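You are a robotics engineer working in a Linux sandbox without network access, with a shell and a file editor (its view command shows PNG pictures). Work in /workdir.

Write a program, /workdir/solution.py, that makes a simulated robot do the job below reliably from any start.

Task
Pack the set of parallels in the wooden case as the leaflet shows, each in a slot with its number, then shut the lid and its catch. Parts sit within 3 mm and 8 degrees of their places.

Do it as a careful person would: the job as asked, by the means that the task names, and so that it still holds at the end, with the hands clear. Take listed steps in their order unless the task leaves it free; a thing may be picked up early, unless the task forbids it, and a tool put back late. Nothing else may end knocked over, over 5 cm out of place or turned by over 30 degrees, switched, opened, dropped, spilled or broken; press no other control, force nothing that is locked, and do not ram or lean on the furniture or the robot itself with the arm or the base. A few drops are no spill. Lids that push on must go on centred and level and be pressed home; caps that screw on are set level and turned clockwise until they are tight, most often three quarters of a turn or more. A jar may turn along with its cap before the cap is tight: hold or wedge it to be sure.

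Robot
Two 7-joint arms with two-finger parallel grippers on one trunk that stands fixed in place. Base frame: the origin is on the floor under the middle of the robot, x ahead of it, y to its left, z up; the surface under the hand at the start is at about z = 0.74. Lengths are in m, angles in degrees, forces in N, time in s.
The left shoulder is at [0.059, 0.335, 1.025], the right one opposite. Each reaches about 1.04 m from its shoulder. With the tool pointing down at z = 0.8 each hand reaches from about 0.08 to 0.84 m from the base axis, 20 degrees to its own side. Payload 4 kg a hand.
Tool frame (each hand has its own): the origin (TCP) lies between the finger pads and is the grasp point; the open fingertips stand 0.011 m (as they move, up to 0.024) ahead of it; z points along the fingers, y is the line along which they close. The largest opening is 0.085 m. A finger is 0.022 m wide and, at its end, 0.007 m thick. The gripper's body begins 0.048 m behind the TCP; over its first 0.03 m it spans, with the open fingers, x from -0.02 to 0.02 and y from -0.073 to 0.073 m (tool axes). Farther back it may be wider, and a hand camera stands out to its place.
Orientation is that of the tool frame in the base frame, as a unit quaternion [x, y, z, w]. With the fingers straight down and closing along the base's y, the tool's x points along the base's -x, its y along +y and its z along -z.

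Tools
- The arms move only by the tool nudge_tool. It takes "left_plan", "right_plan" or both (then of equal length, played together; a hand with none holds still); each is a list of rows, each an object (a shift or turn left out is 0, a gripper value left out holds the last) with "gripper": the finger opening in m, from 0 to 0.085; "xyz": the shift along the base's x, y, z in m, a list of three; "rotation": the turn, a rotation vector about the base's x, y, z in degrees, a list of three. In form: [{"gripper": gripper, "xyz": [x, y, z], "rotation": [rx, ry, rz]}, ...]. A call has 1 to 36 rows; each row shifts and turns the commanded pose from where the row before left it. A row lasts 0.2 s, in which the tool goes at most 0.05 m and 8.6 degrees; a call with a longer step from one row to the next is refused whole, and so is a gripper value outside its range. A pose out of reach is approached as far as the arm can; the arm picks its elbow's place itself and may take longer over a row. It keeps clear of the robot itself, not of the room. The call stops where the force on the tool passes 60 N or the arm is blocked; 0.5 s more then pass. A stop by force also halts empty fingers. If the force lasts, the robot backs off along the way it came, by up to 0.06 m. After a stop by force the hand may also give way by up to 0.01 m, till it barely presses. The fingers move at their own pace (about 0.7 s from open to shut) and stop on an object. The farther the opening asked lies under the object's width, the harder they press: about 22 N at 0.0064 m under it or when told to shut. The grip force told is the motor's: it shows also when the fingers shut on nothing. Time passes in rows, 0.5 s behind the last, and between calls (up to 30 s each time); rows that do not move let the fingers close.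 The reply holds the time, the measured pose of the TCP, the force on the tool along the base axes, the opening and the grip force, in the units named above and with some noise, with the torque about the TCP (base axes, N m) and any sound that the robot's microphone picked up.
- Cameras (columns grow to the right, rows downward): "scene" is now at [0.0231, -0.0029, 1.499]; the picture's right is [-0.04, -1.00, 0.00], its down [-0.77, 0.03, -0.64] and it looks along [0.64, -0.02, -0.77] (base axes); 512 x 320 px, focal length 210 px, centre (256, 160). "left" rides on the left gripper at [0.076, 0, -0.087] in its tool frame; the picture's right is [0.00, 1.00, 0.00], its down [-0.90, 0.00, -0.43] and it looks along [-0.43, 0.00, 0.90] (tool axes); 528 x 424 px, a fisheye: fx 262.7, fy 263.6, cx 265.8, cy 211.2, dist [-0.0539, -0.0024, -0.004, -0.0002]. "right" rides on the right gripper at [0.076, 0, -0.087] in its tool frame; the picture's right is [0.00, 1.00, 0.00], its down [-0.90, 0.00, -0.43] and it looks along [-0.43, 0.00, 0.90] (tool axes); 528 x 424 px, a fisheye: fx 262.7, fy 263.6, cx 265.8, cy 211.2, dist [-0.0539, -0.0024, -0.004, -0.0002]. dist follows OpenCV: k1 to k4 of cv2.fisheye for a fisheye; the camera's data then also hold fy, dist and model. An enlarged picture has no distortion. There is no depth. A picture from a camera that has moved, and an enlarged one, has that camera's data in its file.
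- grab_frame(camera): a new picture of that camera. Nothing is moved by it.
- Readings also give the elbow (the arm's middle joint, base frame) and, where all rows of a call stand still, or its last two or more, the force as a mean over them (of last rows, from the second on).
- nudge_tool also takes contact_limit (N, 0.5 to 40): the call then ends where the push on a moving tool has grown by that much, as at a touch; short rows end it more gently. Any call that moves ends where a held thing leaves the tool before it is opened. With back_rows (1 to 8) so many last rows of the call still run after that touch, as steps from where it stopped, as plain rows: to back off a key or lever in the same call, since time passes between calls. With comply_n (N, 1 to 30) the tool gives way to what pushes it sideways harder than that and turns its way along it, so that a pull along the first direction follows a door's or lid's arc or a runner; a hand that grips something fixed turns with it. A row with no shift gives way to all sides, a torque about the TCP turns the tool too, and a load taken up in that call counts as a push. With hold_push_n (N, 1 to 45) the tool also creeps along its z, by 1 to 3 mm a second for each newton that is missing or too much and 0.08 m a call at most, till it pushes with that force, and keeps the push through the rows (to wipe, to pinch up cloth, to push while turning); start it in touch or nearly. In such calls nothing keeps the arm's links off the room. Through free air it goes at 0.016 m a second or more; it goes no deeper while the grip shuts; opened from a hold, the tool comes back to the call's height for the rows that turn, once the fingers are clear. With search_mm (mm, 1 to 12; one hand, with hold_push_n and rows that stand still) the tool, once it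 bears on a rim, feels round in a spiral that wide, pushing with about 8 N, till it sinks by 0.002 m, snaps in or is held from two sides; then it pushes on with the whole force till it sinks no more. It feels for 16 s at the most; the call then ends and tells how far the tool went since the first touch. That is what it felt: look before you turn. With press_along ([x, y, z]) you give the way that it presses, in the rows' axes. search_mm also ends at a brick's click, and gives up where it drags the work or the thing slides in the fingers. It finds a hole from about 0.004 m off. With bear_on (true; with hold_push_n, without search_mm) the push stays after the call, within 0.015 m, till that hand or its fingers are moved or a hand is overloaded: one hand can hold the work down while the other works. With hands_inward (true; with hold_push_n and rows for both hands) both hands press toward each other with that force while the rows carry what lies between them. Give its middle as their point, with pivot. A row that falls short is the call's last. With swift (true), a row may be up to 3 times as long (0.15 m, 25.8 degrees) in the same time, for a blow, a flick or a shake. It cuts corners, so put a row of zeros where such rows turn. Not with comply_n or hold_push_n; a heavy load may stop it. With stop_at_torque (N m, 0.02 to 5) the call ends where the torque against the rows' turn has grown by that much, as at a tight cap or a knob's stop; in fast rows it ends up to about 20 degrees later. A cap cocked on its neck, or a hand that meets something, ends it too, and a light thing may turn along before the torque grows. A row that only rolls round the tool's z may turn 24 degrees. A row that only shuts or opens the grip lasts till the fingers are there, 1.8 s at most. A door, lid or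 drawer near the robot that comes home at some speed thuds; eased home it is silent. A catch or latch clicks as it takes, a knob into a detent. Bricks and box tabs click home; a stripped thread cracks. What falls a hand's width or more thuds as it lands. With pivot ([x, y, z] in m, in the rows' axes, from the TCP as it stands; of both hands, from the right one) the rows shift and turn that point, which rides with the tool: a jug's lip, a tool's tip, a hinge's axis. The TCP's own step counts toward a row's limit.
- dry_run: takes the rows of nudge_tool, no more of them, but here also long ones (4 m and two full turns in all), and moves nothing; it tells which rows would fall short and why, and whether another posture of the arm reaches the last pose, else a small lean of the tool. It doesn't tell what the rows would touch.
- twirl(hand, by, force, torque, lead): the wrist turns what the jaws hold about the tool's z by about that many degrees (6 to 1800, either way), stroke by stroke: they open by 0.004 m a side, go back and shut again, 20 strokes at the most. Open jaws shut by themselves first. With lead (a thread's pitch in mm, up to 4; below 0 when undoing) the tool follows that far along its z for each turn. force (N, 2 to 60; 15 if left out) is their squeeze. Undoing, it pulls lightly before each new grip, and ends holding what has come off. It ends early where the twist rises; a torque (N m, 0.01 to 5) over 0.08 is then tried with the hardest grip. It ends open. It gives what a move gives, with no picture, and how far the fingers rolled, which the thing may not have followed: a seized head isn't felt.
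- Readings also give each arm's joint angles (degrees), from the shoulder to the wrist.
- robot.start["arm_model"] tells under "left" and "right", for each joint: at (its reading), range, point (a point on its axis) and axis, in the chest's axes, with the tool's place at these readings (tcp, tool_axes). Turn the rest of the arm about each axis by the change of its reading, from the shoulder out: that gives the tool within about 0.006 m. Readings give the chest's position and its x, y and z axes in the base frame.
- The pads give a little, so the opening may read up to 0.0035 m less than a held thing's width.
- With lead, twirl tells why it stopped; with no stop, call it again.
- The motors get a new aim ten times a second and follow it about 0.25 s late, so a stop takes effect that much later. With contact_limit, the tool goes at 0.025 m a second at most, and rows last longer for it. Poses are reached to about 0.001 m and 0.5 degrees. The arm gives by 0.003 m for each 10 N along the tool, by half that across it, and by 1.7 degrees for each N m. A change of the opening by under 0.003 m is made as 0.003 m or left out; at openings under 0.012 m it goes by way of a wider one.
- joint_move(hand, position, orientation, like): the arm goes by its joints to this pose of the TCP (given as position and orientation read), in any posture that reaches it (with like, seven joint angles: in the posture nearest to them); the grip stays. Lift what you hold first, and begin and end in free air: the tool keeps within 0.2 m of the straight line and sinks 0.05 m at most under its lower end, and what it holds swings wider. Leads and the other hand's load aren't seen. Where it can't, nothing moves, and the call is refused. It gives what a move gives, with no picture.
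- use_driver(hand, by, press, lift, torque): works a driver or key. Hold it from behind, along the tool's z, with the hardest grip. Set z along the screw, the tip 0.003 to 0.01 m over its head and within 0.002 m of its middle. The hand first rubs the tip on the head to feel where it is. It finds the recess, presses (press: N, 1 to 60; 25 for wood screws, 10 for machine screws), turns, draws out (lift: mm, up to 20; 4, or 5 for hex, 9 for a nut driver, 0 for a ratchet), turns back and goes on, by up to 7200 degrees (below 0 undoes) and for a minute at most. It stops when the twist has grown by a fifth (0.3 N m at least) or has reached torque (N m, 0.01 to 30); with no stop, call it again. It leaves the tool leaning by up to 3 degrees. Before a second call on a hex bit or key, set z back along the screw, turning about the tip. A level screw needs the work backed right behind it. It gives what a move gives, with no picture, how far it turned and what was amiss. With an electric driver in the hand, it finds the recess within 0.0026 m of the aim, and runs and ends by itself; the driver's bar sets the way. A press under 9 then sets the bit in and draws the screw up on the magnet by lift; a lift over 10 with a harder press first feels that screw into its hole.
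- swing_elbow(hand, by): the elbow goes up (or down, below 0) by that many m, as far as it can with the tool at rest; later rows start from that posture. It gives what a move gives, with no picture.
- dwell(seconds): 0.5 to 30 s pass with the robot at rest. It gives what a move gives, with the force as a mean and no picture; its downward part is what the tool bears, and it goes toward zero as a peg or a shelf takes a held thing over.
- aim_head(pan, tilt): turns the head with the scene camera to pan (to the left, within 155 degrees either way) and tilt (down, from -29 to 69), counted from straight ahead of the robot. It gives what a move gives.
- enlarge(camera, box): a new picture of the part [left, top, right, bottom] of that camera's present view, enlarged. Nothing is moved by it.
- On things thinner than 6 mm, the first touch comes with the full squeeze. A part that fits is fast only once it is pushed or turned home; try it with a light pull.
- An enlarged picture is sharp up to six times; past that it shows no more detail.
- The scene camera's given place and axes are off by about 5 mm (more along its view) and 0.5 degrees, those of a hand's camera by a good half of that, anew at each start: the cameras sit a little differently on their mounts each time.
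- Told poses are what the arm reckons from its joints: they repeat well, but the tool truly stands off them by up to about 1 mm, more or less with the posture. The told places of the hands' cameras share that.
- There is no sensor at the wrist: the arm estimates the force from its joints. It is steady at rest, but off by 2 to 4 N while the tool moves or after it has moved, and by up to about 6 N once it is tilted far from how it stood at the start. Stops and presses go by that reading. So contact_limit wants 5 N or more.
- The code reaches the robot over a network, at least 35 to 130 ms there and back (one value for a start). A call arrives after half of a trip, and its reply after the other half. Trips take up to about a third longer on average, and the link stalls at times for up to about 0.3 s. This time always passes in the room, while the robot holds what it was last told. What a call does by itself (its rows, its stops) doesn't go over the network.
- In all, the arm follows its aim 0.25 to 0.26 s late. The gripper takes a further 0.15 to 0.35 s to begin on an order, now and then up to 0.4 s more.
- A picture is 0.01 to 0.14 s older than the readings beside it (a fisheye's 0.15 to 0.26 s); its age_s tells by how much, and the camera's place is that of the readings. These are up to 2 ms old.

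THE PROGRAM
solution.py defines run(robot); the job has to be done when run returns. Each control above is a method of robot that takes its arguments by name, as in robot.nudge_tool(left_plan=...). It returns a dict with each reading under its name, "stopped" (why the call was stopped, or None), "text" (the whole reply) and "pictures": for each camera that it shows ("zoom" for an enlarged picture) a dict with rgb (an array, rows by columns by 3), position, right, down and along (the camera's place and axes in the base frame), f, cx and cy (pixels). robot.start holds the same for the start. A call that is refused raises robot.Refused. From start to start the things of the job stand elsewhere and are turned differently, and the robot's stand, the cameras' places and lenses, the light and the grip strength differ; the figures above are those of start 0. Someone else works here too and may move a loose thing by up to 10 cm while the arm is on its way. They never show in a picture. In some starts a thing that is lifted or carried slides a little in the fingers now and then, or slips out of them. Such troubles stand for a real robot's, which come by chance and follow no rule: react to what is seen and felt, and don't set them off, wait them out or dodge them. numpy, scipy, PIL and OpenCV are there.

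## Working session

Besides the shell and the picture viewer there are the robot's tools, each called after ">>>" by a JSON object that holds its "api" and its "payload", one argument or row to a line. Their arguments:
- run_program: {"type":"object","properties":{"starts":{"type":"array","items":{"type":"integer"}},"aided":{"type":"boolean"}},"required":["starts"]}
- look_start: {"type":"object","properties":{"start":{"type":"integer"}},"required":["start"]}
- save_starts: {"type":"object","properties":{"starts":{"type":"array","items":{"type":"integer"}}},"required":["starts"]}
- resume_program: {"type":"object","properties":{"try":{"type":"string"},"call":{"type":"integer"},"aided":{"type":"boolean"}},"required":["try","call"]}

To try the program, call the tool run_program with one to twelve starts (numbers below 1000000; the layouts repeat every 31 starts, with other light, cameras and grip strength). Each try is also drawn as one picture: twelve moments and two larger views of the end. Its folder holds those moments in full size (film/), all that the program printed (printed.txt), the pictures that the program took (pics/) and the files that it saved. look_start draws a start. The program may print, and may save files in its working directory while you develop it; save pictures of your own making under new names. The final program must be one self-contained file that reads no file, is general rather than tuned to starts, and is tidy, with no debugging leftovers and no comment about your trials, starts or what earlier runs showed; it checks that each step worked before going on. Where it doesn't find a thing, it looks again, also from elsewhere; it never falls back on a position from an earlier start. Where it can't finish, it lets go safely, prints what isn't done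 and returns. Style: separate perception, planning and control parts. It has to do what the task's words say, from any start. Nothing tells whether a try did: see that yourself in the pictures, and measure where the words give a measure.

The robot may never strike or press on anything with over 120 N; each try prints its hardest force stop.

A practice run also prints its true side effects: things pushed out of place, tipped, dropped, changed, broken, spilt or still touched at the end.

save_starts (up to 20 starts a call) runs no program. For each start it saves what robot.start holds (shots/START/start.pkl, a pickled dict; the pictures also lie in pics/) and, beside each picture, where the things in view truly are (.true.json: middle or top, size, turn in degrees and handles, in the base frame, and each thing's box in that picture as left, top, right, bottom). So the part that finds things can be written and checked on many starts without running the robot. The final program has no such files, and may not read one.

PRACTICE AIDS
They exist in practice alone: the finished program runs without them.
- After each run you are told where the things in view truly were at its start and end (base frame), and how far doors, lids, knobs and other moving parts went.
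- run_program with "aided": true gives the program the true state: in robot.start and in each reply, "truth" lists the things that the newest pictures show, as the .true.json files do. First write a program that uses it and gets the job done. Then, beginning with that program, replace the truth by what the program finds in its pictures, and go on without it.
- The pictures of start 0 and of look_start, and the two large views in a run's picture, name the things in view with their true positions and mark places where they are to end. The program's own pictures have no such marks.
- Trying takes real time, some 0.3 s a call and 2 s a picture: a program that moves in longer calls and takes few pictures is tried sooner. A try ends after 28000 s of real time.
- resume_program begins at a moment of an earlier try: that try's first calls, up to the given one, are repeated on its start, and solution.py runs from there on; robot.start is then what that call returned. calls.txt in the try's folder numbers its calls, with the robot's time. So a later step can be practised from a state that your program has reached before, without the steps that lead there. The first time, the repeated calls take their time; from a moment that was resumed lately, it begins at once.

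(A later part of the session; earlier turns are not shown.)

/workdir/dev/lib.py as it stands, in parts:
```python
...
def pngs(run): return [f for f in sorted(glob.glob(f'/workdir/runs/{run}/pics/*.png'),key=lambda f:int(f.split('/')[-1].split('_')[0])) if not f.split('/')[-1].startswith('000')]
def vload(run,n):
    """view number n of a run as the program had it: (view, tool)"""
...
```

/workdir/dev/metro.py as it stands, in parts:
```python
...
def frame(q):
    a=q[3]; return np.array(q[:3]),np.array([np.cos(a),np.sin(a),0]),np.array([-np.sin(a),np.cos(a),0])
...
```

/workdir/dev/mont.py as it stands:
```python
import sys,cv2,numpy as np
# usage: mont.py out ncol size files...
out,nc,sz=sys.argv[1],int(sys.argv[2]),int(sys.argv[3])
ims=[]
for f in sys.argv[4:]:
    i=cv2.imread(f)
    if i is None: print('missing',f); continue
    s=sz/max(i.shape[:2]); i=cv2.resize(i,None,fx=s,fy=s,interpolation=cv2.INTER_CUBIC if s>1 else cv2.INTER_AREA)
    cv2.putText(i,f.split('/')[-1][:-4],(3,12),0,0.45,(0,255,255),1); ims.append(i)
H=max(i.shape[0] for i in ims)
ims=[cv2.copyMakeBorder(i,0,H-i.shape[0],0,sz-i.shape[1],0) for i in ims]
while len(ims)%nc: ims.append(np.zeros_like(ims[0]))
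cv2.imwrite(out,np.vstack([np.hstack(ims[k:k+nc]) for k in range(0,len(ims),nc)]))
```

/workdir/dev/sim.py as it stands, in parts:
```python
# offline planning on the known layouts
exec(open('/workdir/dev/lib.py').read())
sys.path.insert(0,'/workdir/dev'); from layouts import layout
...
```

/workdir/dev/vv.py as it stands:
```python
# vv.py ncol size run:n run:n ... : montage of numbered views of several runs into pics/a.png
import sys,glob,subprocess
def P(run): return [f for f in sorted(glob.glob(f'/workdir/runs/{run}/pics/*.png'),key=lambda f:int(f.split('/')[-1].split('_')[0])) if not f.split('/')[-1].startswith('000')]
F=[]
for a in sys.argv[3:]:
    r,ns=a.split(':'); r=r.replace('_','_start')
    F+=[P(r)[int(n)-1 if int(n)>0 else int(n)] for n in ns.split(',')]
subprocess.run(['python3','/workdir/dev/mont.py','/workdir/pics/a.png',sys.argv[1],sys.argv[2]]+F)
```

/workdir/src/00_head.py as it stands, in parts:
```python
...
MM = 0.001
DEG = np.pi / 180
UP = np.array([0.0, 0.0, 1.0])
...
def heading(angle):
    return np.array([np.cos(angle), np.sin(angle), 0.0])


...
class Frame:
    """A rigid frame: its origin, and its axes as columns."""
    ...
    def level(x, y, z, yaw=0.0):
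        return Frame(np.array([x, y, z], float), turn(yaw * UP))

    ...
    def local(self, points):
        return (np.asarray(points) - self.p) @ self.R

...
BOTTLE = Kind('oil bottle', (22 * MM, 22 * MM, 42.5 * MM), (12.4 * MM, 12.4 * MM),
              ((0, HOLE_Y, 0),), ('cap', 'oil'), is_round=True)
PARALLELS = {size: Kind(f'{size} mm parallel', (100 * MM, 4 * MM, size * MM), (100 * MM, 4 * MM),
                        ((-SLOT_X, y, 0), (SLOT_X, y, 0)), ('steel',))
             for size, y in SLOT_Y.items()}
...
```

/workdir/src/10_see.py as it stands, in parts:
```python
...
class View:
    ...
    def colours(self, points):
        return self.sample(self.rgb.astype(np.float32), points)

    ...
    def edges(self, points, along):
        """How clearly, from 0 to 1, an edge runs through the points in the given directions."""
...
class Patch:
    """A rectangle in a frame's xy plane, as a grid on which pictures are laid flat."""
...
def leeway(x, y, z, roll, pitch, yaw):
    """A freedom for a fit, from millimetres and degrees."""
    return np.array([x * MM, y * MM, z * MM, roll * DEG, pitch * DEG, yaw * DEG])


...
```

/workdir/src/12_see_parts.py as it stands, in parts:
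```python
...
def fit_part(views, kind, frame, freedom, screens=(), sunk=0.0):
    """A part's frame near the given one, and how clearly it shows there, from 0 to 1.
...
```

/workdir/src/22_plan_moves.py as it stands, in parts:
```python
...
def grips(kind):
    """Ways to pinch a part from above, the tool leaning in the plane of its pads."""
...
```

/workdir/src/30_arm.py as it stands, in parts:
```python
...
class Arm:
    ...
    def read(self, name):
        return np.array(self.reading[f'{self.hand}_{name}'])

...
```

>>> {"api": "run_program", "payload": {
  "starts": [21,22,25,27]
}}

```text
start 21: the program ran to its end; ended at 785 s after 410 calls; force stops 0; side effects: none; picture: runs/015_start21/film.png
truly, at the start (base frame, m): wooden case middle [0.578, 0.048, 0.754], turned 175.0 degrees; steel parallel middle [0.486, 0.295, 0.76], turned -90.0 degrees; steel parallel middle [0.518, 0.295, 0.756], turned -90.0 degrees; steel parallel middle [0.55, 0.295, 0.766], turned -90.0 degrees; steel parallel middle [0.582, 0.295, 0.758], turned -90.0 degrees; steel parallel middle [0.614, 0.295, 0.764], turned -90.0 degrees; steel parallel middle [0.646, 0.295, 0.77], turned -90.0 degrees; steel parallel middle [0.678, 0.295, 0.762], turned -90.0 degrees; steel parallel middle [0.71, 0.295, 0.768], turned -90.0 degrees; steel parallel middle [0.486, -0.245, 0.758], turned -90.0 degrees; steel parallel middle [0.518, -0.245, 0.762], turned -90.0 degrees; steel parallel middle [0.55, -0.245, 0.756], turned -90.0 degrees; steel parallel middle [0.582, -0.245, 0.768], turned -90.0 degrees; steel parallel middle [0.614, -0.245, 0.76], turned -90.0 degrees; steel parallel middle [0.646, -0.245, 0.766], turned -90.0 degrees; steel parallel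 middle [0.678, -0.245, 0.77], turned -90.0 degrees
truly, at the end (base frame, m): wooden case middle [0.578, 0.048, 0.754], turned 175.0 degrees; steel parallel middle [0.655, 0.072, 0.773], turned -5.0 degrees; steel parallel middle [0.659, 0.116, 0.769], turned -5.0 degrees; steel parallel middle [0.649, 0.006, 0.779], turned -5.0 degrees; steel parallel middle [0.657, 0.094, 0.771], turned -5.0 degrees; steel parallel middle [0.651, 0.028, 0.777], turned -5.0 degrees; steel parallel middle [0.498, -0.025, 0.783], turned -5.0 degrees; steel parallel middle [0.653, 0.05, 0.775], turned -5.0 degrees; steel parallel middle [0.5, -0.003, 0.781], turned -5.0 degrees; steel parallel middle [0.505, 0.061, 0.775], turned 175.0 degrees; steel parallel middle [0.647, -0.018, 0.781], turned -5.0 degrees; oil phial middle [0.573, -0.006, 0.782], turned 106.0 degrees; deburring stone middle [0.58, 0.072, 0.77], turned -5.0 degrees; light module middle [0.513, -0.5, 0.761], turned -90.0 degrees; light module middle [0.513, -0.59, 0.761], turned -90.0 degrees; light module middle [0.608, -0.5, 0.761], turned -90.0 degrees

start 22: the program ran to its end; ended at 725 s after 408 calls; force stops 0; side effects: none; picture: runs/015_start22/film.png
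truly, at the start (base frame, m): wooden case middle [0.694, -0.005, 0.754], turned 87.0 degrees; steel parallel middle [0.486, 0.295, 0.76], turned -90.0 degrees; steel parallel middle [0.518, 0.295, 0.756], turned -90.0 degrees; steel parallel middle [0.55, 0.295, 0.766], turned -90.0 degrees; steel parallel middle [0.582, 0.295, 0.758], turned -90.0 degrees; steel parallel middle [0.614, 0.295, 0.764], turned -90.0 degrees; steel parallel middle [0.646, 0.295, 0.77], turned -90.0 degrees; steel parallel middle [0.678, 0.295, 0.762], turned -90.0 degrees; steel parallel middle [0.71, 0.295, 0.768], turned -90.0 degrees; steel parallel middle [0.486, -0.245, 0.758], turned -90.0 degrees; steel parallel middle [0.518, -0.245, 0.762], turned -90.0 degrees; steel parallel middle [0.55, -0.245, 0.756], turned -90.0 degrees; steel parallel middle [0.582, -0.245, 0.768], turned -90.0 degrees; steel parallel middle [0.614, -0.245, 0.76], turned -90.0 degrees; steel parallel middle [0.646, -0.245, 0.766], turned -90.0 degrees; steel parallel middle [0.678, -0.245, 0.77], turned -90.0 degrees
truly, at the end (base frame, m): wooden case middle [0.604, -0.005, 0.754], turned 86.0 degrees; steel parallel middle [0.639, 0.066, 0.773], turned -94.0 degrees; steel parallel middle [0.683, 0.064, 0.769], turned -94.0 degrees; steel parallel middle [0.562, -0.078, 0.779], turned -94.0 degrees; steel parallel middle [0.66, 0.065, 0.771], turned -94.0 degrees; steel parallel middle [0.595, 0.069, 0.777], turned -94.0 degrees; steel parallel middle [0.52, -0.075, 0.783], turned -94.0 degrees; steel parallel middle [0.617, 0.067, 0.775], turned -94.0 degrees; steel parallel middle [0.542, -0.076, 0.781], turned -94.0 degrees; steel parallel middle [0.606, -0.079, 0.775], turned -94.0 degrees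; steel parallel middle [0.674, -0.083, 0.769], turned -94.0 degrees; steel parallel middle [0.549, 0.073, 0.781], turned -94.0 degrees; steel parallel middle [0.628, -0.08, 0.773], turned -94.0 degrees; steel parallel middle [0.573, 0.071, 0.779], turned -94.0 degrees; steel parallel middle [0.526, 0.074, 0.783], turned -94.0 degrees; steel parallel middle [0.586, -0.078, 0.777], turned -94.0 degrees

start 25: the program ran to its end; ended at 335 s after 171 calls; force stops 0; side effects: none; picture: runs/015_start25/film.png
truly, at the start (base frame, m): wooden case middle [0.778, -0.002, 0.754], turned 127.0 degrees; steel parallel middle [0.486, 0.295, 0.76], turned -90.0 degrees; steel parallel middle [0.518, 0.295, 0.756], turned -90.0 degrees; steel parallel middle [0.55, 0.295, 0.766], turned -90.0 degrees; steel parallel middle [0.582, 0.295, 0.758], turned -90.0 degrees; steel parallel middle [0.614, 0.295, 0.764], turned -90.0 degrees; steel parallel middle [0.646, 0.295, 0.77], turned -90.0 degrees; steel parallel middle [0.678, 0.295, 0.762], turned -90.0 degrees; steel parallel middle [0.71, 0.295, 0.768], turned -90.0 degrees; steel parallel middle [0.486, -0.245, 0.758], turned -90.0 degrees; steel parallel middle [0.518, -0.245, 0.762], turned -90.0 degrees; steel parallel middle [0.55, -0.245, 0.756], turned -90.0 degrees; steel parallel middle [0.582, -0.245, 0.768], turned -90.0 degrees; steel parallel middle [0.614, -0.245, 0.76], turned -90.0 degrees; steel parallel middle [0.646, -0.245, 0.766], turned -90.0 degrees; steel parallel middle [0.678, -0.245, 0.77], turned -90.0 degrees
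truly, at the end (base frame, m): wooden case middle [0.778, -0.002, 0.754], turned 127.0 degrees; steel parallel middle [0.486, 0.295, 0.76], turned -90.0 degrees; steel parallel middle [0.518, 0.295, 0.756], turned -90.0 degrees; steel parallel middle [0.55, 0.295, 0.766], turned -90.0 degrees; steel parallel middle [0.582, 0.295, 0.758], turned -90.0 degrees; steel parallel middle [0.614, 0.295, 0.764], turned -90.0 degrees; steel parallel middle [0.646, 0.295, 0.77], turned -90.0 degrees; steel parallel middle [0.678, 0.295, 0.762], turned -90.0 degrees; steel parallel middle [0.71, 0.295, 0.768], turned -90.0 degrees; steel parallel middle [0.486, -0.245, 0.758], turned -90.0 degrees; steel parallel middle [0.518, -0.245, 0.762], turned -90.0 degrees; steel parallel middle [0.55, -0.245, 0.756], turned -90.0 degrees; steel parallel middle [0.582, -0.245, 0.768], turned -90.0 degrees; steel parallel middle [0.614, -0.245, 0.76], turned -90.0 degrees; steel parallel middle [0.646, -0.245, 0.766], turned -90.0 degrees; steel parallel middle [0.678, -0.245, 0.77], turned -90.0 degrees
Trying again: the oil bottle does not go into its place.
Trying again: the oil bottle slipped out of the fingers.
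Trying again: the oil bottle was not found.
Trying again: the oil bottle was not found.
Trying again: the oil bottle is out of reach.
Trying again: the oil bottle is out of reach.
Trying again: the oil bottle is out of reach.
Trying again: the oil bottle is out of reach.
Trying again: the oil bottle is out of reach.
Stopped: the oil bottle could not be packed. Not done: packing the oilstone and the oil bottle; packing the 46 mm parallels; packing the 42 mm parallels; packing the 38 mm parallels; packing the 34 mm parallels; packing the 30 mm parallels; packing the 26 mm parallels; packing the 22 mm parallels; packing the 18 mm parallels; shutting the lid; shutting the catch.

start 27: the program ran to its end; ended at 123 s after 48 calls; force stops 0; side effects: none; picture: runs/015_start27/film.png
truly, at the start (base frame, m): wooden case middle [0.653, 0.096, 0.754], turned 160.0 degrees; steel parallel middle [0.486, 0.345, 0.76], turned -90.0 degrees; steel parallel middle [0.518, 0.345, 0.756], turned -90.0 degrees; steel parallel middle [0.55, 0.345, 0.766], turned -90.0 degrees; steel parallel middle [0.582, 0.345, 0.758], turned -90.0 degrees; steel parallel middle [0.614, 0.345, 0.764], turned -90.0 degrees; steel parallel middle [0.646, 0.345, 0.77], turned -90.0 degrees; steel parallel middle [0.678, 0.345, 0.762], turned -90.0 degrees; steel parallel middle [0.71, 0.345, 0.768], turned -90.0 degrees; steel parallel middle [0.486, -0.195, 0.758], turned -90.0 degrees; steel parallel middle [0.518, -0.195, 0.762], turned -90.0 degrees; steel parallel middle [0.55, -0.195, 0.756], turned -90.0 degrees; steel parallel middle [0.582, -0.195, 0.768], turned -90.0 degrees; steel parallel middle [0.614, -0.195, 0.76], turned -90.0 degrees; steel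 parallel middle [0.646, -0.195, 0.766], turned -90.0 degrees; steel parallel middle [0.678, -0.195, 0.77], turned -90.0 degrees
truly, at the end (base frame, m): wooden case middle [0.653, 0.096, 0.754], turned 160.0 degrees; steel parallel middle [0.486, 0.345, 0.76], turned -90.0 degrees; steel parallel middle [0.518, 0.345, 0.756], turned -90.0 degrees; steel parallel middle [0.55, 0.345, 0.766], turned -90.0 degrees; steel parallel middle [0.582, 0.345, 0.758], turned -90.0 degrees; steel parallel middle [0.614, 0.345, 0.764], turned -90.0 degrees; steel parallel middle [0.646, 0.345, 0.77], turned -90.0 degrees; steel parallel middle [0.678, 0.345, 0.762], turned -90.0 degrees; steel parallel middle [0.71, 0.345, 0.768], turned -90.0 degrees; steel parallel middle [0.486, -0.195, 0.758], turned -90.0 degrees; steel parallel middle [0.518, -0.195, 0.762], turned -90.0 degrees; steel parallel middle [0.55, -0.195, 0.756], turned -90.0 degrees; steel parallel middle [0.582, -0.195, 0.768], turned -90.0 degrees; steel parallel middle [0.614, -0.195, 0.76], turned -90.0 degrees; steel parallel middle [0.646, -0.195, 0.766], turned -90.0 degrees; steel parallel middle [0.678, -0.195, 0.77], turned -90.0 degrees
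Stopped: the oilstone was not found. Not done: finding the case and the parts; packing the oilstone and the oil bottle; packing the 46 mm parallels; packing the 42 mm parallels; packing the 38 mm parallels; packing the 34 mm parallels; packing the 30 mm parallels; packing the 26 mm parallels; packing the 22 mm parallels; packing the 18 mm parallels; shutting the lid; shutting the catch.
```

View /workdir/runs/015_start22/film.png

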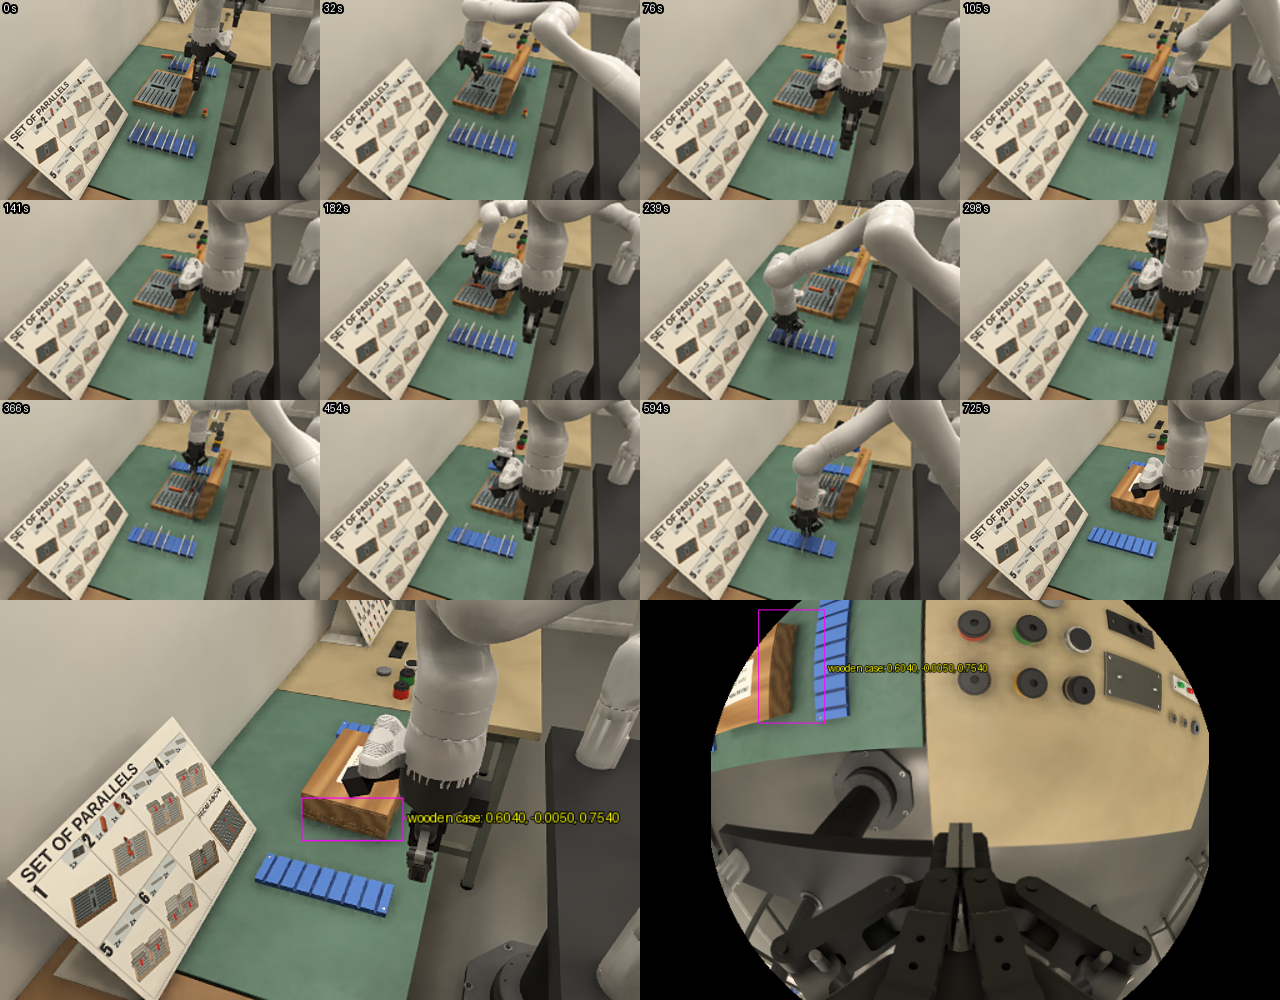

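```bash
cd /workdir; for s in 21 22; do grep -v "stage\|held\|  case\|pinch\|  seat \|TAKE\|RACK\|LAY\|^ *\[" runs/015_start$s/log.txt | cut -c1-170; done; grep -v "^ *\[\|RACK" runs/015_start25/log.txt | cut -c1-200 | head -70
```

```text
  32.2 v004   elbow left 0.03932313539040422
  32.2 v005 CAL left [-0.4093  0.5128  5.841 ] [ 0.1202 -0.1433 -0.0619] [0.5769 0.0452 0.768 ] 174.77032805718932
  51.5 v007 CAL right [6.532  0.7515 1.2196] [0.1648 0.324  0.156 ] [0.5778 0.046  0.768 ] 175.32197668926455
  72.9 v009 SPOTS oilstone [([0.539, 0.416], 88), ([0.861, -0.23], 612), ([0.54, 0.42], 180), ([0.872, -0.216], 889), ([0.533, 0.41], 86), ([0.877, -0.202], 940), ([0.526
  85.5 v011   find (Frame(p=array([ 0.8793, -0.2089,  0.751 ]), R=array([[ 0.6402, -0.7682,  0.    ],
  85.5 v011 SPOTS oil bottle [([0.543, 0.422], 209), ([0.545, 0.438], 218), ([0.526, 0.413], 140), ([0.528, 0.434], 166)]
  95.2 v013   find (Frame(p=array([0.5346, 0.4065, 0.766 ]), R=array([[ 0.7071, -0.7071,  0.    ],
 122.9 v017   seated [0.49 0.34]
 181.5 v022   seated [0.51 0.16 0.39 0.38]
 181.5 v022 DRAG [] None
 214.4 v026   seated [0.64 0.31 0.47 0.32]
 251.5 v030   seated [0.67 0.33 0.34 0.34]
 259.3 v030   elbow right 0.04644006549512092
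 289.7 v034   seated [0.66 0.28 0.49 0.39]
 322.7 v038   seated [0.61 0.27 0.4  0.5 ]
 351.7 v042   seated [0.61 0.36 0.42 0.39]
 388.4 v046   seated [0.68 0.45 0.48 0.4 ]
 427.7 v050   seated [0.66 0.3  0.41 0.39]
 460.6 v054   seated [0.6  0.35 0.3  0.51]
 488.9 v058   seated [0.63 0.31 0.29 0.46]
 526.1 v062   seated [0.64 0.31 0.36 0.35]
 565.6 v066   seated [0.66 0.32 0.32 0.42]
 598.8 v070   seated [0.61 0.3  0.38 0.39]
 627.0 v074   seated [0.6  0.29 0.39 0.43]
 663.2 v078   seated [0.64 0.27 0.32 0.29]
 701.1 v082   seated [0.64 0.32 0.27 0.35]
 733.8 v086   seated [0.59 0.24 0.38 0.33]
 761.4 v086 !! left None ['heard: thud'] False [  7.9  47.7   5.3  86.3 -32.8  50.9 112.9]
 761.4 v086   lid [6.6, -0.2, -5.9, 0.5, 0.9, 0.1] [-1.2 -2.2 11.8] 0.026
 766.9 v087   shut [0.1, 0.3, 0.3, 0.0, 0.0, -0.1] 117 0.9487179487179487
 773.0 v087   elbow left 0.046265102044015904
 778.6 v087 !! left None ['heard: click'] False [ 24.1  49.4  19.1  84.5 -29.4  50.8 -76.8]
 778.6 v087   catch [4.8, 0.1, -0.4, 0.0, -0.0, -0.0] [-1.6  8.4  2.8] 1
  32.5 v005 CAL left [ 0.7517 -0.9536 -5.66  ] [ 0.3013 -0.0712  0.0506] [ 0.6914 -0.005   0.768 ] 86.83834734771939
  48.4 v007 CAL right [0.3922 1.1297 2.4441] [ 0.2282 -0.0742  0.0157] [ 0.6925 -0.0048  0.768 ] 86.9798067771852
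  66.8 v009 SPOTS oilstone [([0.774, -0.31], 128), ([0.767, -0.321], 1114), ([0.474, 0.112], 140), ([0.76, -0.304], 1001), ([0.769, -0.321], 801), ([0.762, -0.314], 1287)
  81.6 v011   find (Frame(p=array([ 0.7701, -0.3178,  0.742 ]), R=array([[ 0.9932, -0.1168,  0.    ],
  81.6 v011 SPOTS oil bottle [([0.475, 0.091], 243), ([0.477, 0.115], 243)]
  94.3 v013   find (Frame(p=array([0.4688, 0.0965, 0.769 ]), R=array([[ 0.7071,  0.7071,  0.    ],
  99.8 v013   elbow left 0.036178037441826794
 135.9 v017   seated [0.54 0.32]
 169.3 v021   seated [0.55 0.38 0.46 0.45]
 169.3 v021 DRAG [array([-0.1,  0. ,  0. ])] 1.2424410664611647
 190.5 v022   leg [12.  -0.8 -0.7] 0.0159
 195.7 v023   seated [0.54 0.33 0.48 0.46]
 226.7 v027   seated [0.67 0.31 0.37 0.44]
 260.7 v031   seated [0.63 0.33 0.35 0.44]
 289.5 v035   seated [0.61 0.31 0.46 0.47]
 322.4 v039   seated [0.65 0.27 0.37 0.37]
 349.6 v043   seated [0.67 0.38 0.4  0.45]
 382.6 v047   seated [0.69 0.43 0.4  0.44]
 409.7 v051   seated [0.64 0.35 0.38 0.4 ]
 441.2 v055   seated [0.66 0.36 0.46 0.44]
 468.3 v059   seated [0.64 0.31 0.38 0.37]
 499.6 v063   seated [0.68 0.28 0.29 0.43]
 526.6 v067   seated [0.67 0.3  0.42 0.41]
 557.7 v071   seated [0.63 0.31 0.42 0.37]
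 585.6 v075   seated [0.64 0.27 0.38 0.39]
 617.8 v079   seated [0.65 0.3  0.42 0.46]
 645.3 v083   seated [0.65 0.27 0.3  0.37]
 677.4 v087   seated [0.63 0.3  0.39 0.39]
 704.0 v087 !! right None ['heard: thud'] False [ 28.4  67.6   3.3  37.3   2.   67.2 -31.7]
 704.0 v087   lid [-2.0, -0.1, -5.4, -0.0, -0.6, -0.2] [-10.1  -4.    8.5] 0.0261
 710.2 v088   shut [0.0, 0.3, 0.3, 0.0, 0.0, 0.0] 120 0.975
 717.3 v088 !! right None ['heard: click'] False [  2.8  72.9 -17.7  45.  -26.7  62.9  -2.4]
 717.3 v088   catch [4.5, -1.2, -1.4, 0.1, 0.9, -0.0] [ 6.5  2.2 -1.6] 1
  17.5 v003 LAY [ 0.406 -0.414] [0.9925 0.5295] [array([0.6004, 0.2938, 0.755 ]), array([ 0.5998, -0.2451,  0.755 ])] [(array([0.781 , 0.1725, 0.74  ]), array([0.8095, 0.528 , 0.74  ]))] [ 0.7776 -0.0
  30.1 v005 CAL left [0.7648 1.2206 1.535 ] [ 0.051  -0.3887  0.0312] [ 0.7762 -0.0041  0.768 ] 126.87915964634034
  45.5 v007 CAL right [ 0.6296  3.7156 -1.3844] [ 0.2528 -0.0878  0.1585] [ 0.7755 -0.0042  0.768 ] 126.60701836934916
  55.1 v008 SPOTS oilstone [([0.571, 0.48], 124), ([0.852, -0.265], 1485), ([0.574, 0.505], 416), ([0.861, -0.269], 1118), ([0.564, 0.469], 97), ([0.857, -0.265], 1030), ([0.564, 0.506], 313), ([0.861
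  69.5 v010   find (Frame(p=array([ 0.8591, -0.2625,  0.748 ]), R=array([[ 0.6051, -0.7962,  0.    ],
  69.5 v010 SPOTS oil bottle [([0.576, 0.484], 245), ([0.564, 0.478], 169), ([0.562, 0.49], 176)]
  79.2 v012   find (Frame(p=array([0.5672, 0.4692, 0.769 ]), R=array([[ 0.8944,  0.4472,  0.    ],
  84.7 v013 TAKE oil bottle left [1.1, 0.4, -0.0, -0.0, 0.0, 0.1] 0.49 cost 0.68
  88.1 v013   pinch 0.0128 [-0.6 -1.3  2.4]
  95.0 v014   case [-0.8, -0.3, 0.2, 0.0, 0.0, 0.3]
  95.0 v014   held [(0.52, [0.2, -0.2, -0.0, 0.0, 0.1, -0.0]), (0.48, [-0.0, -0.1, -0.9, 0.0, 0.0, -0.0]), (0.42, [-0.0, -0.1, -0.9, 0.0, 0.0, -0.0])]
  97.8 v015   case [-0.0, 0.1, -0.0, 0.0, 0.0, 0.0]
  97.8 v015   held [(0.53, [0.1, -0.1, -0.0, 0.0, -0.2, -0.0]), (0.49, [-0.4, 0.0, -2.2, 0.0, -0.3, -0.0]), (0.44, [-0.4, 0.0, -2.0, 0.0, -0.4, -0.0])]
  99.8 v015   stage True [0.6, 0.4, -0.4, -0.5, -0.1, -0.1] [-0.3 -1.2 -1.4]
 101.0 v015   stage True [-0.6, -0.2, -0.4, 0.2, -0.0, -0.1] [ 0.4 -1.1 -1.9]
 102.3 v015   stage True [0.4, -0.0, 0.2, 0.2, -0.0, -0.1] [ 1.9 -0.6 -1.7]
 103.8 v015   stage True [-0.6, -0.0, -0.1, 0.2, -0.0, -0.1] [ 1.4 -0.8 -1. ]
 105.2 v015   seat [0.7, 0.1, 2.1, 0.2, -0.1, -0.1] [ 0.2 -0.5  3.9]
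 107.9 v016   case [-0.1, -0.3, -0.1, 0.0, 0.0, -0.0]
 107.9 v016   held [(0.51, [0.2, -0.1, -0.0, 0.0, 0.2, -0.0]), (0.47, [-0.3, -0.1, -1.9, 0.0, -0.2, -0.0]), (0.41, [-0.3, -0.1, -1.7, 0.0, -0.2, -0.0])]
 110.8 v017   case [-0.0, 0.2, 0.0, 0.0, 0.0, -0.0]
 110.8 v017   held [(0.51, [0.2, 0.0, -0.0, -0.0, -0.1, -0.0]), (0.47, [-0.2, 0.1, -1.2, -0.0, -0.2, -0.0]), (0.41, [-0.2, 0.1, -1.4, -0.0, -0.2, -0.0])]
 112.6 v017   stage True [0.1, -0.1, -0.9, 0.0, 0.1, 0.4] [ 1.6 -0.2 -0.3]
 113.8 v017   stage True [0.4, 0.0, 0.5, 0.0, 0.1, -0.1] [ 1.4 -0.5 -0.7]
 115.1 v017   stage True [-0.7, 0.0, 0.5, 0.0, 0.1, -0.1] [ 0.5 -0.2  0. ]
 116.7 v017   stage True [0.7, -0.1, -0.4, 0.0, 0.1, -0.1] [ 0.5 -0.4 -0.1]
 118.0 v017   seat [0.8, 0.2, 2.1, -0.3, -0.3, -0.1] [-1.2 -0.1  6.3]
 120.7 v018   case [0.1, 0.2, 0.0, 0.0, 0.0, -0.0]
 120.7 v018   held [(0.53, [0.2, -0.0, -0.0, -0.0, 0.1, 0.0]), (0.49, [-0.2, 0.0, -1.5, -0.0, -0.1, 0.0]), (0.43, [-0.2, 0.0, -1.5, -0.0, -0.1, 0.0])]
 123.6 v019   case [0.2, -0.4, 0.0, 0.0, 0.0, 0.0]
 123.6 v019   held [(0.55, [0.1, 0.1, -0.0, 0.0, -0.1, -0.0]), (0.51, [-0.2, 0.1, -1.6, 0.0, -0.2, -0.0]), (0.45, [-0.2, 0.1, -1.4, 0.0, -0.2, -0.0])]
 125.4 v019   stage True [0.8, -0.5, -0.1, -0.1, 0.1, -0.0] [ 2.2  0.1 -1.2]
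 126.5 v019   stage True [-0.4, 0.6, 0.4, 0.6, -0.5, -0.1] [ 2.2 -0.7 -1.2]
 127.9 v019   stage True [0.1, 0.1, -0.0, -0.1, 0.1, -0.0] [ 1.1  0.  -0.7]
 129.4 v019   stage True [0.3, -0.1, 0.1, -0.1, 0.1, -0.0] [ 0.5  0.1 -0.6]
 130.8 v019   seat [0.9, 0.2, 2.2, 0.1, -0.3, -0.2] [-0.5  0.8  4.4]
 133.5 v020   case [0.0, -0.1, 0.1, 0.0, 0.0, 0.0]
 133.5 v020   held [(0.51, [0.2, -0.0, -0.0, 0.0, 0.0, -0.0]), (0.47, [-0.1, -0.1, -1.5, -0.0, -0.1, 0.0]), (0.41, [0.0, -0.0, -0.6, -0.0, 0.0, 0.0])]
 136.4 v021   case [-0.2, 0.3, -0.2, 0.0, 0.0, -0.0]
 136.4 v021   held [(0.55, [0.2, 0.0, -0.0, 0.0, -0.3, -0.0]), (0.51, [-0.2, 0.1, -1.5, 0.0, -0.3, -0.0]), (0.45, [-0.3, 0.1, -1.6, 0.0, -0.4, -0.0])]
 138.2 v021   stage True [-0.1, -0.4, -0.6, -0.1, -0.1, -0.0] [ 0.6 -2.1  0.1]
 139.3 v021   stage True [0.7, 0.3, 0.0, 0.5, 0.0, -0.0] [ 0.6 -1.  -0.6]
 140.7 v021   stage True [-0.4, -0.5, -0.4, -0.1, -0.1, -0.1] [ 2.7 -1.  -0.2]
 142.2 v021   stage True [-0.4, 0.6, 0.6, -0.1, -0.1, -0.0] [ 2.8 -1.4  0.6]
 143.6 v021   seat [0.1, 0.8, 2.2, -0.0, -0.2, -0.1] [0.2 0.  5. ]
 144.7 v021 TROUBLE the oil bottle does not go into its place
 159.0 v022 TAKE oil bottle left [0.0, 0.1, 0.0, 0.0, 0.0, -0.0] 0.47 cost 1.02
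 162.6 v022   pinch 0.0128 [-0.2 -1.8  2.9]
 168.3 v022 !! left stopped in row 14 (left hand): the held thing left the tool; the commanded pose is now the measured one ['heard: thud'] False [ 33.   41.4 -13.   48.7   9.4  84.7 -69.7]
 168.3 v022 TROUBLE the oil bottle slipped out of the fingers
 168.3 v022 SPOTS oil bottle []
 175.4 v023 SPOTS oil bottle [([0.492, -0.163], 142)]
 179.9 v025   find (Frame(p=array([ 0.4924, -0.1602,  0.757 ]), R=array([[ 0.4229, -0.9062,  0.    ],
 186.9 v026 SPOTS oil bottle [([0.492, -0.162], 166), ([0.507, -0.131], 142)]
 196.1 v028   find (Frame(p=array([ 0.4909, -0.1597,  0.757 ]), R=array([[ 0.4138, -0.9104,  0.    ],
 200.7 v029 SPOTS oil bottle [([0.496, -0.162], 76)]
 203.7 v030 SPOTS oil bottle [([0.493, -0.162], 171)]
 209.7 v031 SPOTS oil bottle []
 216.4 v032 SPOTS oil bottle [([0.5, -0.162], 58)]
 221.5 v033 SPOTS oil bottle [([0.492, -0.165], 106), ([0.507, -0.129], 130)]
 224.0 v034 SPOTS oil bottle []
 224.0 v034 TROUBLE the oil bottle was not found
 224.0 v034 SPOTS oil bottle []
 230.5 v035 SPOTS oil bottle []
 237.9 v036 SPOTS oil bottle []
 244.8 v037 SPOTS oil bottle [([0.491, -0.162], 146)]
 249.4 v039   find (Frame(p=array([ 0.4929, -0.1608,  0.757 ]), R=array([[ 0.3714, -0.9285,  0.    ],
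 256.5 v040 SPOTS oil bottle [([0.493, -0.162], 148), ([0.507, -0.131], 151)]
 265.6 v042   find (Frame(p=array([ 0.4912, -0.1613,  0.754 ]), R=array([[ 0.2425, -0.9701,  0.    ],
 269.9 v043 SPOTS oil bottle [([0.498, -0.162], 90)]
```

```bash
cd /workdir; grep -v "RACK" runs/015_start27/log.txt | cut -c1-260 | head -30; python3 dev/vv.py 4 400 015_27:1,2,3,10 015_25:23,24,25,27
```

```text
   1.2 v000 UNTWIST time_s: 8.1
left_position: [0.4555, 0.2952, 1.1399]
left_orientation: [0.002, 1.0, 0.002, -0.001]
left_wrist_force: [-1.6, -0.5, 0.9]
left_torque: [0.0, -0.27, -0.05]
left_grip_width: 0.0851
left_finger_force: 0.1
left_joint angles: [-4.0, 12.0, -11.8, 76.0, 2.7, 92.4, 172.7]
left_elbow: [0.1459, 0.341, 1.4369]
right_position: [0.5213, -0.1535, 1.0331]
right_orientation: [0.0, 1.0, 0.0, 0.0]
right_wrist_force: [-1.0, 0.0, -0.8]
right_torque: [-0.05, -0.17, -0.05]
right_grip_width: 0.0851
right_finger_force: 0.1
right_joint angles: [-0.6, 30.7, -37.2, 73.9, 18.2, 81.2, 144.6]
right_elbow: [0.271, -0.339, 1.3889]
chest position: [-0.0, -0.0002, 1.025]
chest axes: [[1.0, 0.0, 0.0], [0.0, 1.0, 0.0], [0.0, 0.0, 1.0]]
  24.8 v003 LAY [ 0.406 -0.357] [0.9895 0.5805] [array([ 0.599 , -0.1959,  0.755 ]), array([0.6005, 0.3451, 0.755 ])] [(array([0.7915, 0.249 , 0.74  ]), array([0.8215, 0.579 , 0.74  ]))] [0.6533 0.0917 0.768 ] 160.00000000000003
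  39.7 v005 CAL left [-0.5067  0.0379 -2.3386] [-0.2067 -0.0328 -0.0154] [0.6518 0.0939 0.768 ] 160.01456493982693
  55.9 v007 CAL right [-0.0611 -1.7997  3.4077] [-0.124  -0.1243 -0.0121] [0.6529 0.094  0.768 ] 160.02216815328683
  74.7 v009 SPOTS oilstone [([0.515, 0.528], 94), ([0.755, -0.123], 1195), ([0.767, -0.094], 191), ([0.757, -0.124], 832), ([0.506, 0.533], 135)]
  84.2 v010 SPOTS oilstone [([0.757, -0.121], 916)]
  86.9 v011 SPOTS oilstone [([0.509, 0.535], 137)]
 100.5 v014 SPOTS oilstone [([0.758, -0.123], 864), ([0.502, 0.543], 110)]
 103.1 v015 SPOTS oilstone [([0.753, -0.13], 781), ([0.51, 0.545], 223)]
 109.6 v016 SPOTS oilstone [([0.76, -0.116], 760)]
 112.3 v017 SPOTS oilstone [([0.509, 0.526], 119)]
 117.8 v018 SPOTS oilstone [([0.758, -0.124], 918), ([0.498, 0.56], 214)]
```

View /workdir/pics/a.png

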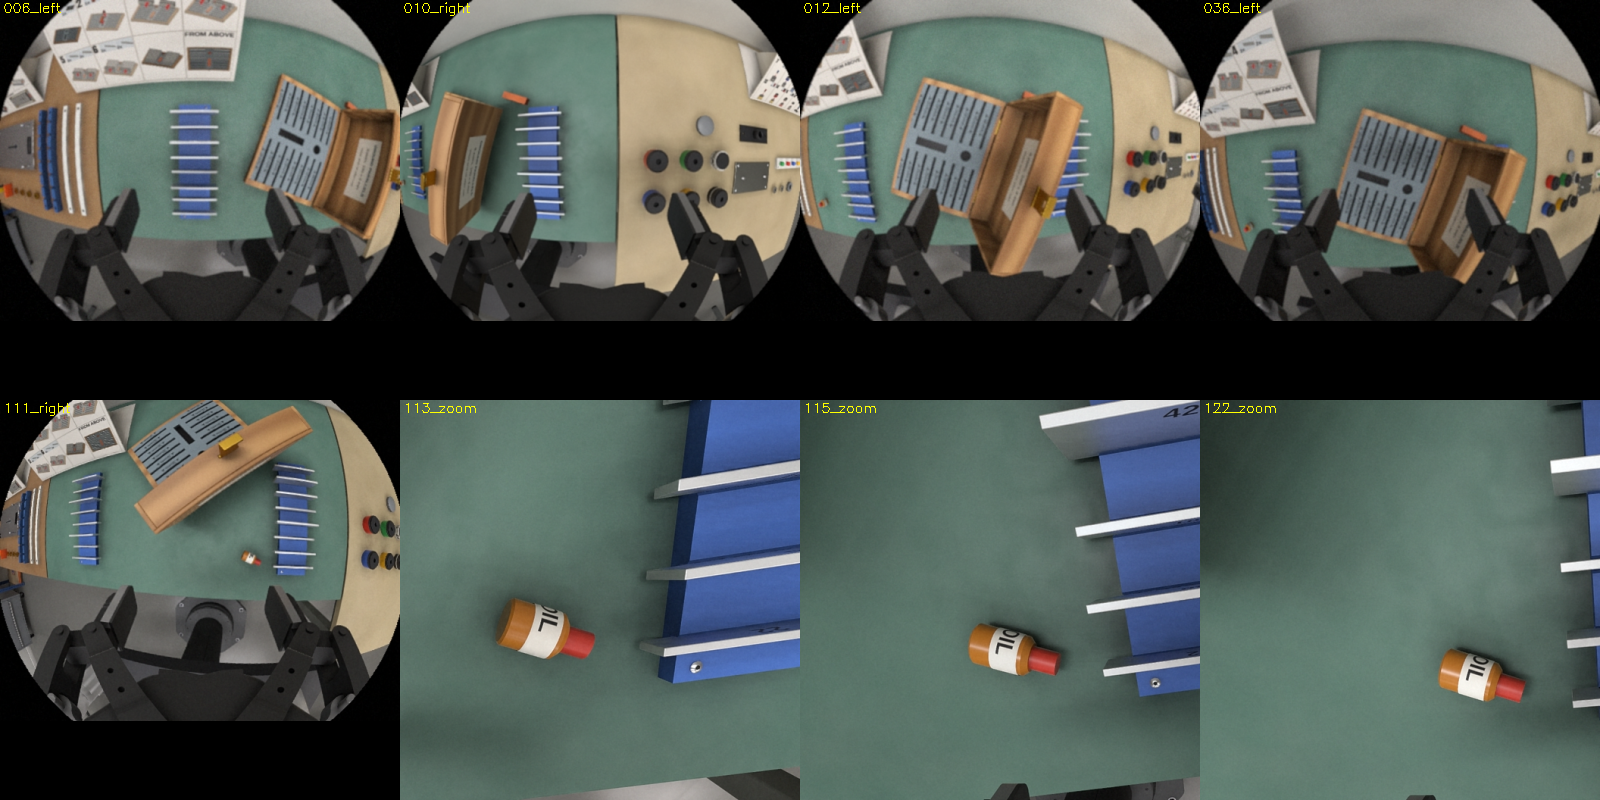

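```bash
cd /workdir; export OMP_NUM_THREADS=1
cat > /tmp/t21.py <<'E'
exec(open('/workdir/dev/lib.py').read())
rows=[]
for run in ('015_start22','015_start21'):
    row=[]
    for n in range(24,88):
        v,tool=vload(run,n)
        if v.load is not None or not v.bench.parts: continue
        p=v.bench.parts[-1]
        if p.seat is None or p.kind not in PARALLELS.values() or p.seat!=0: continue
        if abs(p.frame.local(v.camera.p)[1])<0.04 or np.linalg.norm(p.frame.p-v.camera.p)>0.3: continue
        s=np.sign(p.frame.local(v.camera.p)[1])
        face=p.frame@Frame(np.array([0,s*0.002,-0.023]),np.array([[-s,0,0],[0,0,-s*1.0],[0,-1,0]]))
        im=v.colours(Patch(face,(0.025,0.025),0.00025).points).astype(np.uint8)[:,:,::-1].copy()
        h=p.kind.height; cv2.line(im,(0,int((h+.002)/.00025)),(200,int((h+.002)/.00025)),(0,0,255)); cv2.line(im,(0,int((h/2+.002)/.00025)),(30,int((h/2+.002)/.00025)),(0,255,0))
        row.append(im)
    rows.append(np.hstack((row+[row[0]*0]*8)[:8]))
a=cv2.imread(pngs('013_start51')[74]); b=cv2.imread(pngs('013_start51')[75])
c=np.hstack([a,b]); c=np.pad(c,((0,0),(0,rows[0].shape[1]-c.shape[1]),(0,0)))
cv2.imwrite('pics/a.png',np.vstack(rows+[c[60:460]]))
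# bottle dimensions
sets=[('014_start28',(12,13)),('015_start21',(12,13)),('015_start22',(12,13)),('015_start25',(11,12)),('015_start25',(24,25))]
starts=[Frame.level(0.4152,0.1519,0.784),Frame.level(0.5335,0.4065,0.784),Frame.level(0.4675,0.0965,0.784),Frame.level(0.566,0.469,0.784)]
for (run,ns),f in zip(sets,starts):
    vs=[vload(run,n)[0] for n in ns]; f,c=fit_part(vs,BOTTLE,f,leeway(2,2,2,0,0,0)); out=[]
    for r0,d0 in ((6.2,0),(6.2,14),(11,17),(11,42.5)):
        best=[]
        for r in r0+np.arange(-1.5,1.6,.25):
            for d in d0+np.arange(-4,4.1,.5):
                o=np.array([heading(a*DEG) for a in range(0,360,10)]); s=[]
                for v in vs:
                    k=o@f.local(v.camera.p)>0.01 if d0 in (14,42.5) else np.ones(36,bool)
                    if k.any(): s+=list(v.edges(f(r*MM*o[k]-d*MM*UP)[None],np.cross(UP,o[k])[None])[0])
                best.append((np.mean(s),r,f.p[2]*1e3-740-d))
        out.append(np.round(max(best),2).tolist())
    print(f.p,round(c,2),out)
E
python3 /tmp/t21.py
```

```text
[0.4153 0.1521 0.7837] 0.57 [[0.61, 6.2, 43.66], [0.69, 5.95, 29.16], [0.56, 11.5, 25.16], [0.52, 10.25, -0.84]]
[0.5347 0.4064 0.7834] 0.46 [[0.54, 6.2, 43.41], [0.51, 5.95, 28.91], [0.46, 11.25, 24.91], [0.44, 11.0, -0.09]]
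[0.4676 0.0969 0.7831] 0.54 [[0.62, 6.2, 43.05], [0.62, 5.95, 28.05], [0.51, 11.5, 24.55], [0.56, 10.25, 4.55]]
[0.5676 0.4694 0.7841] 0.49 [[0.55, 6.2, 44.6], [0.51, 5.45, 27.6], [0.49, 11.25, 26.1], [0.59, 10.25, 5.6]]
```

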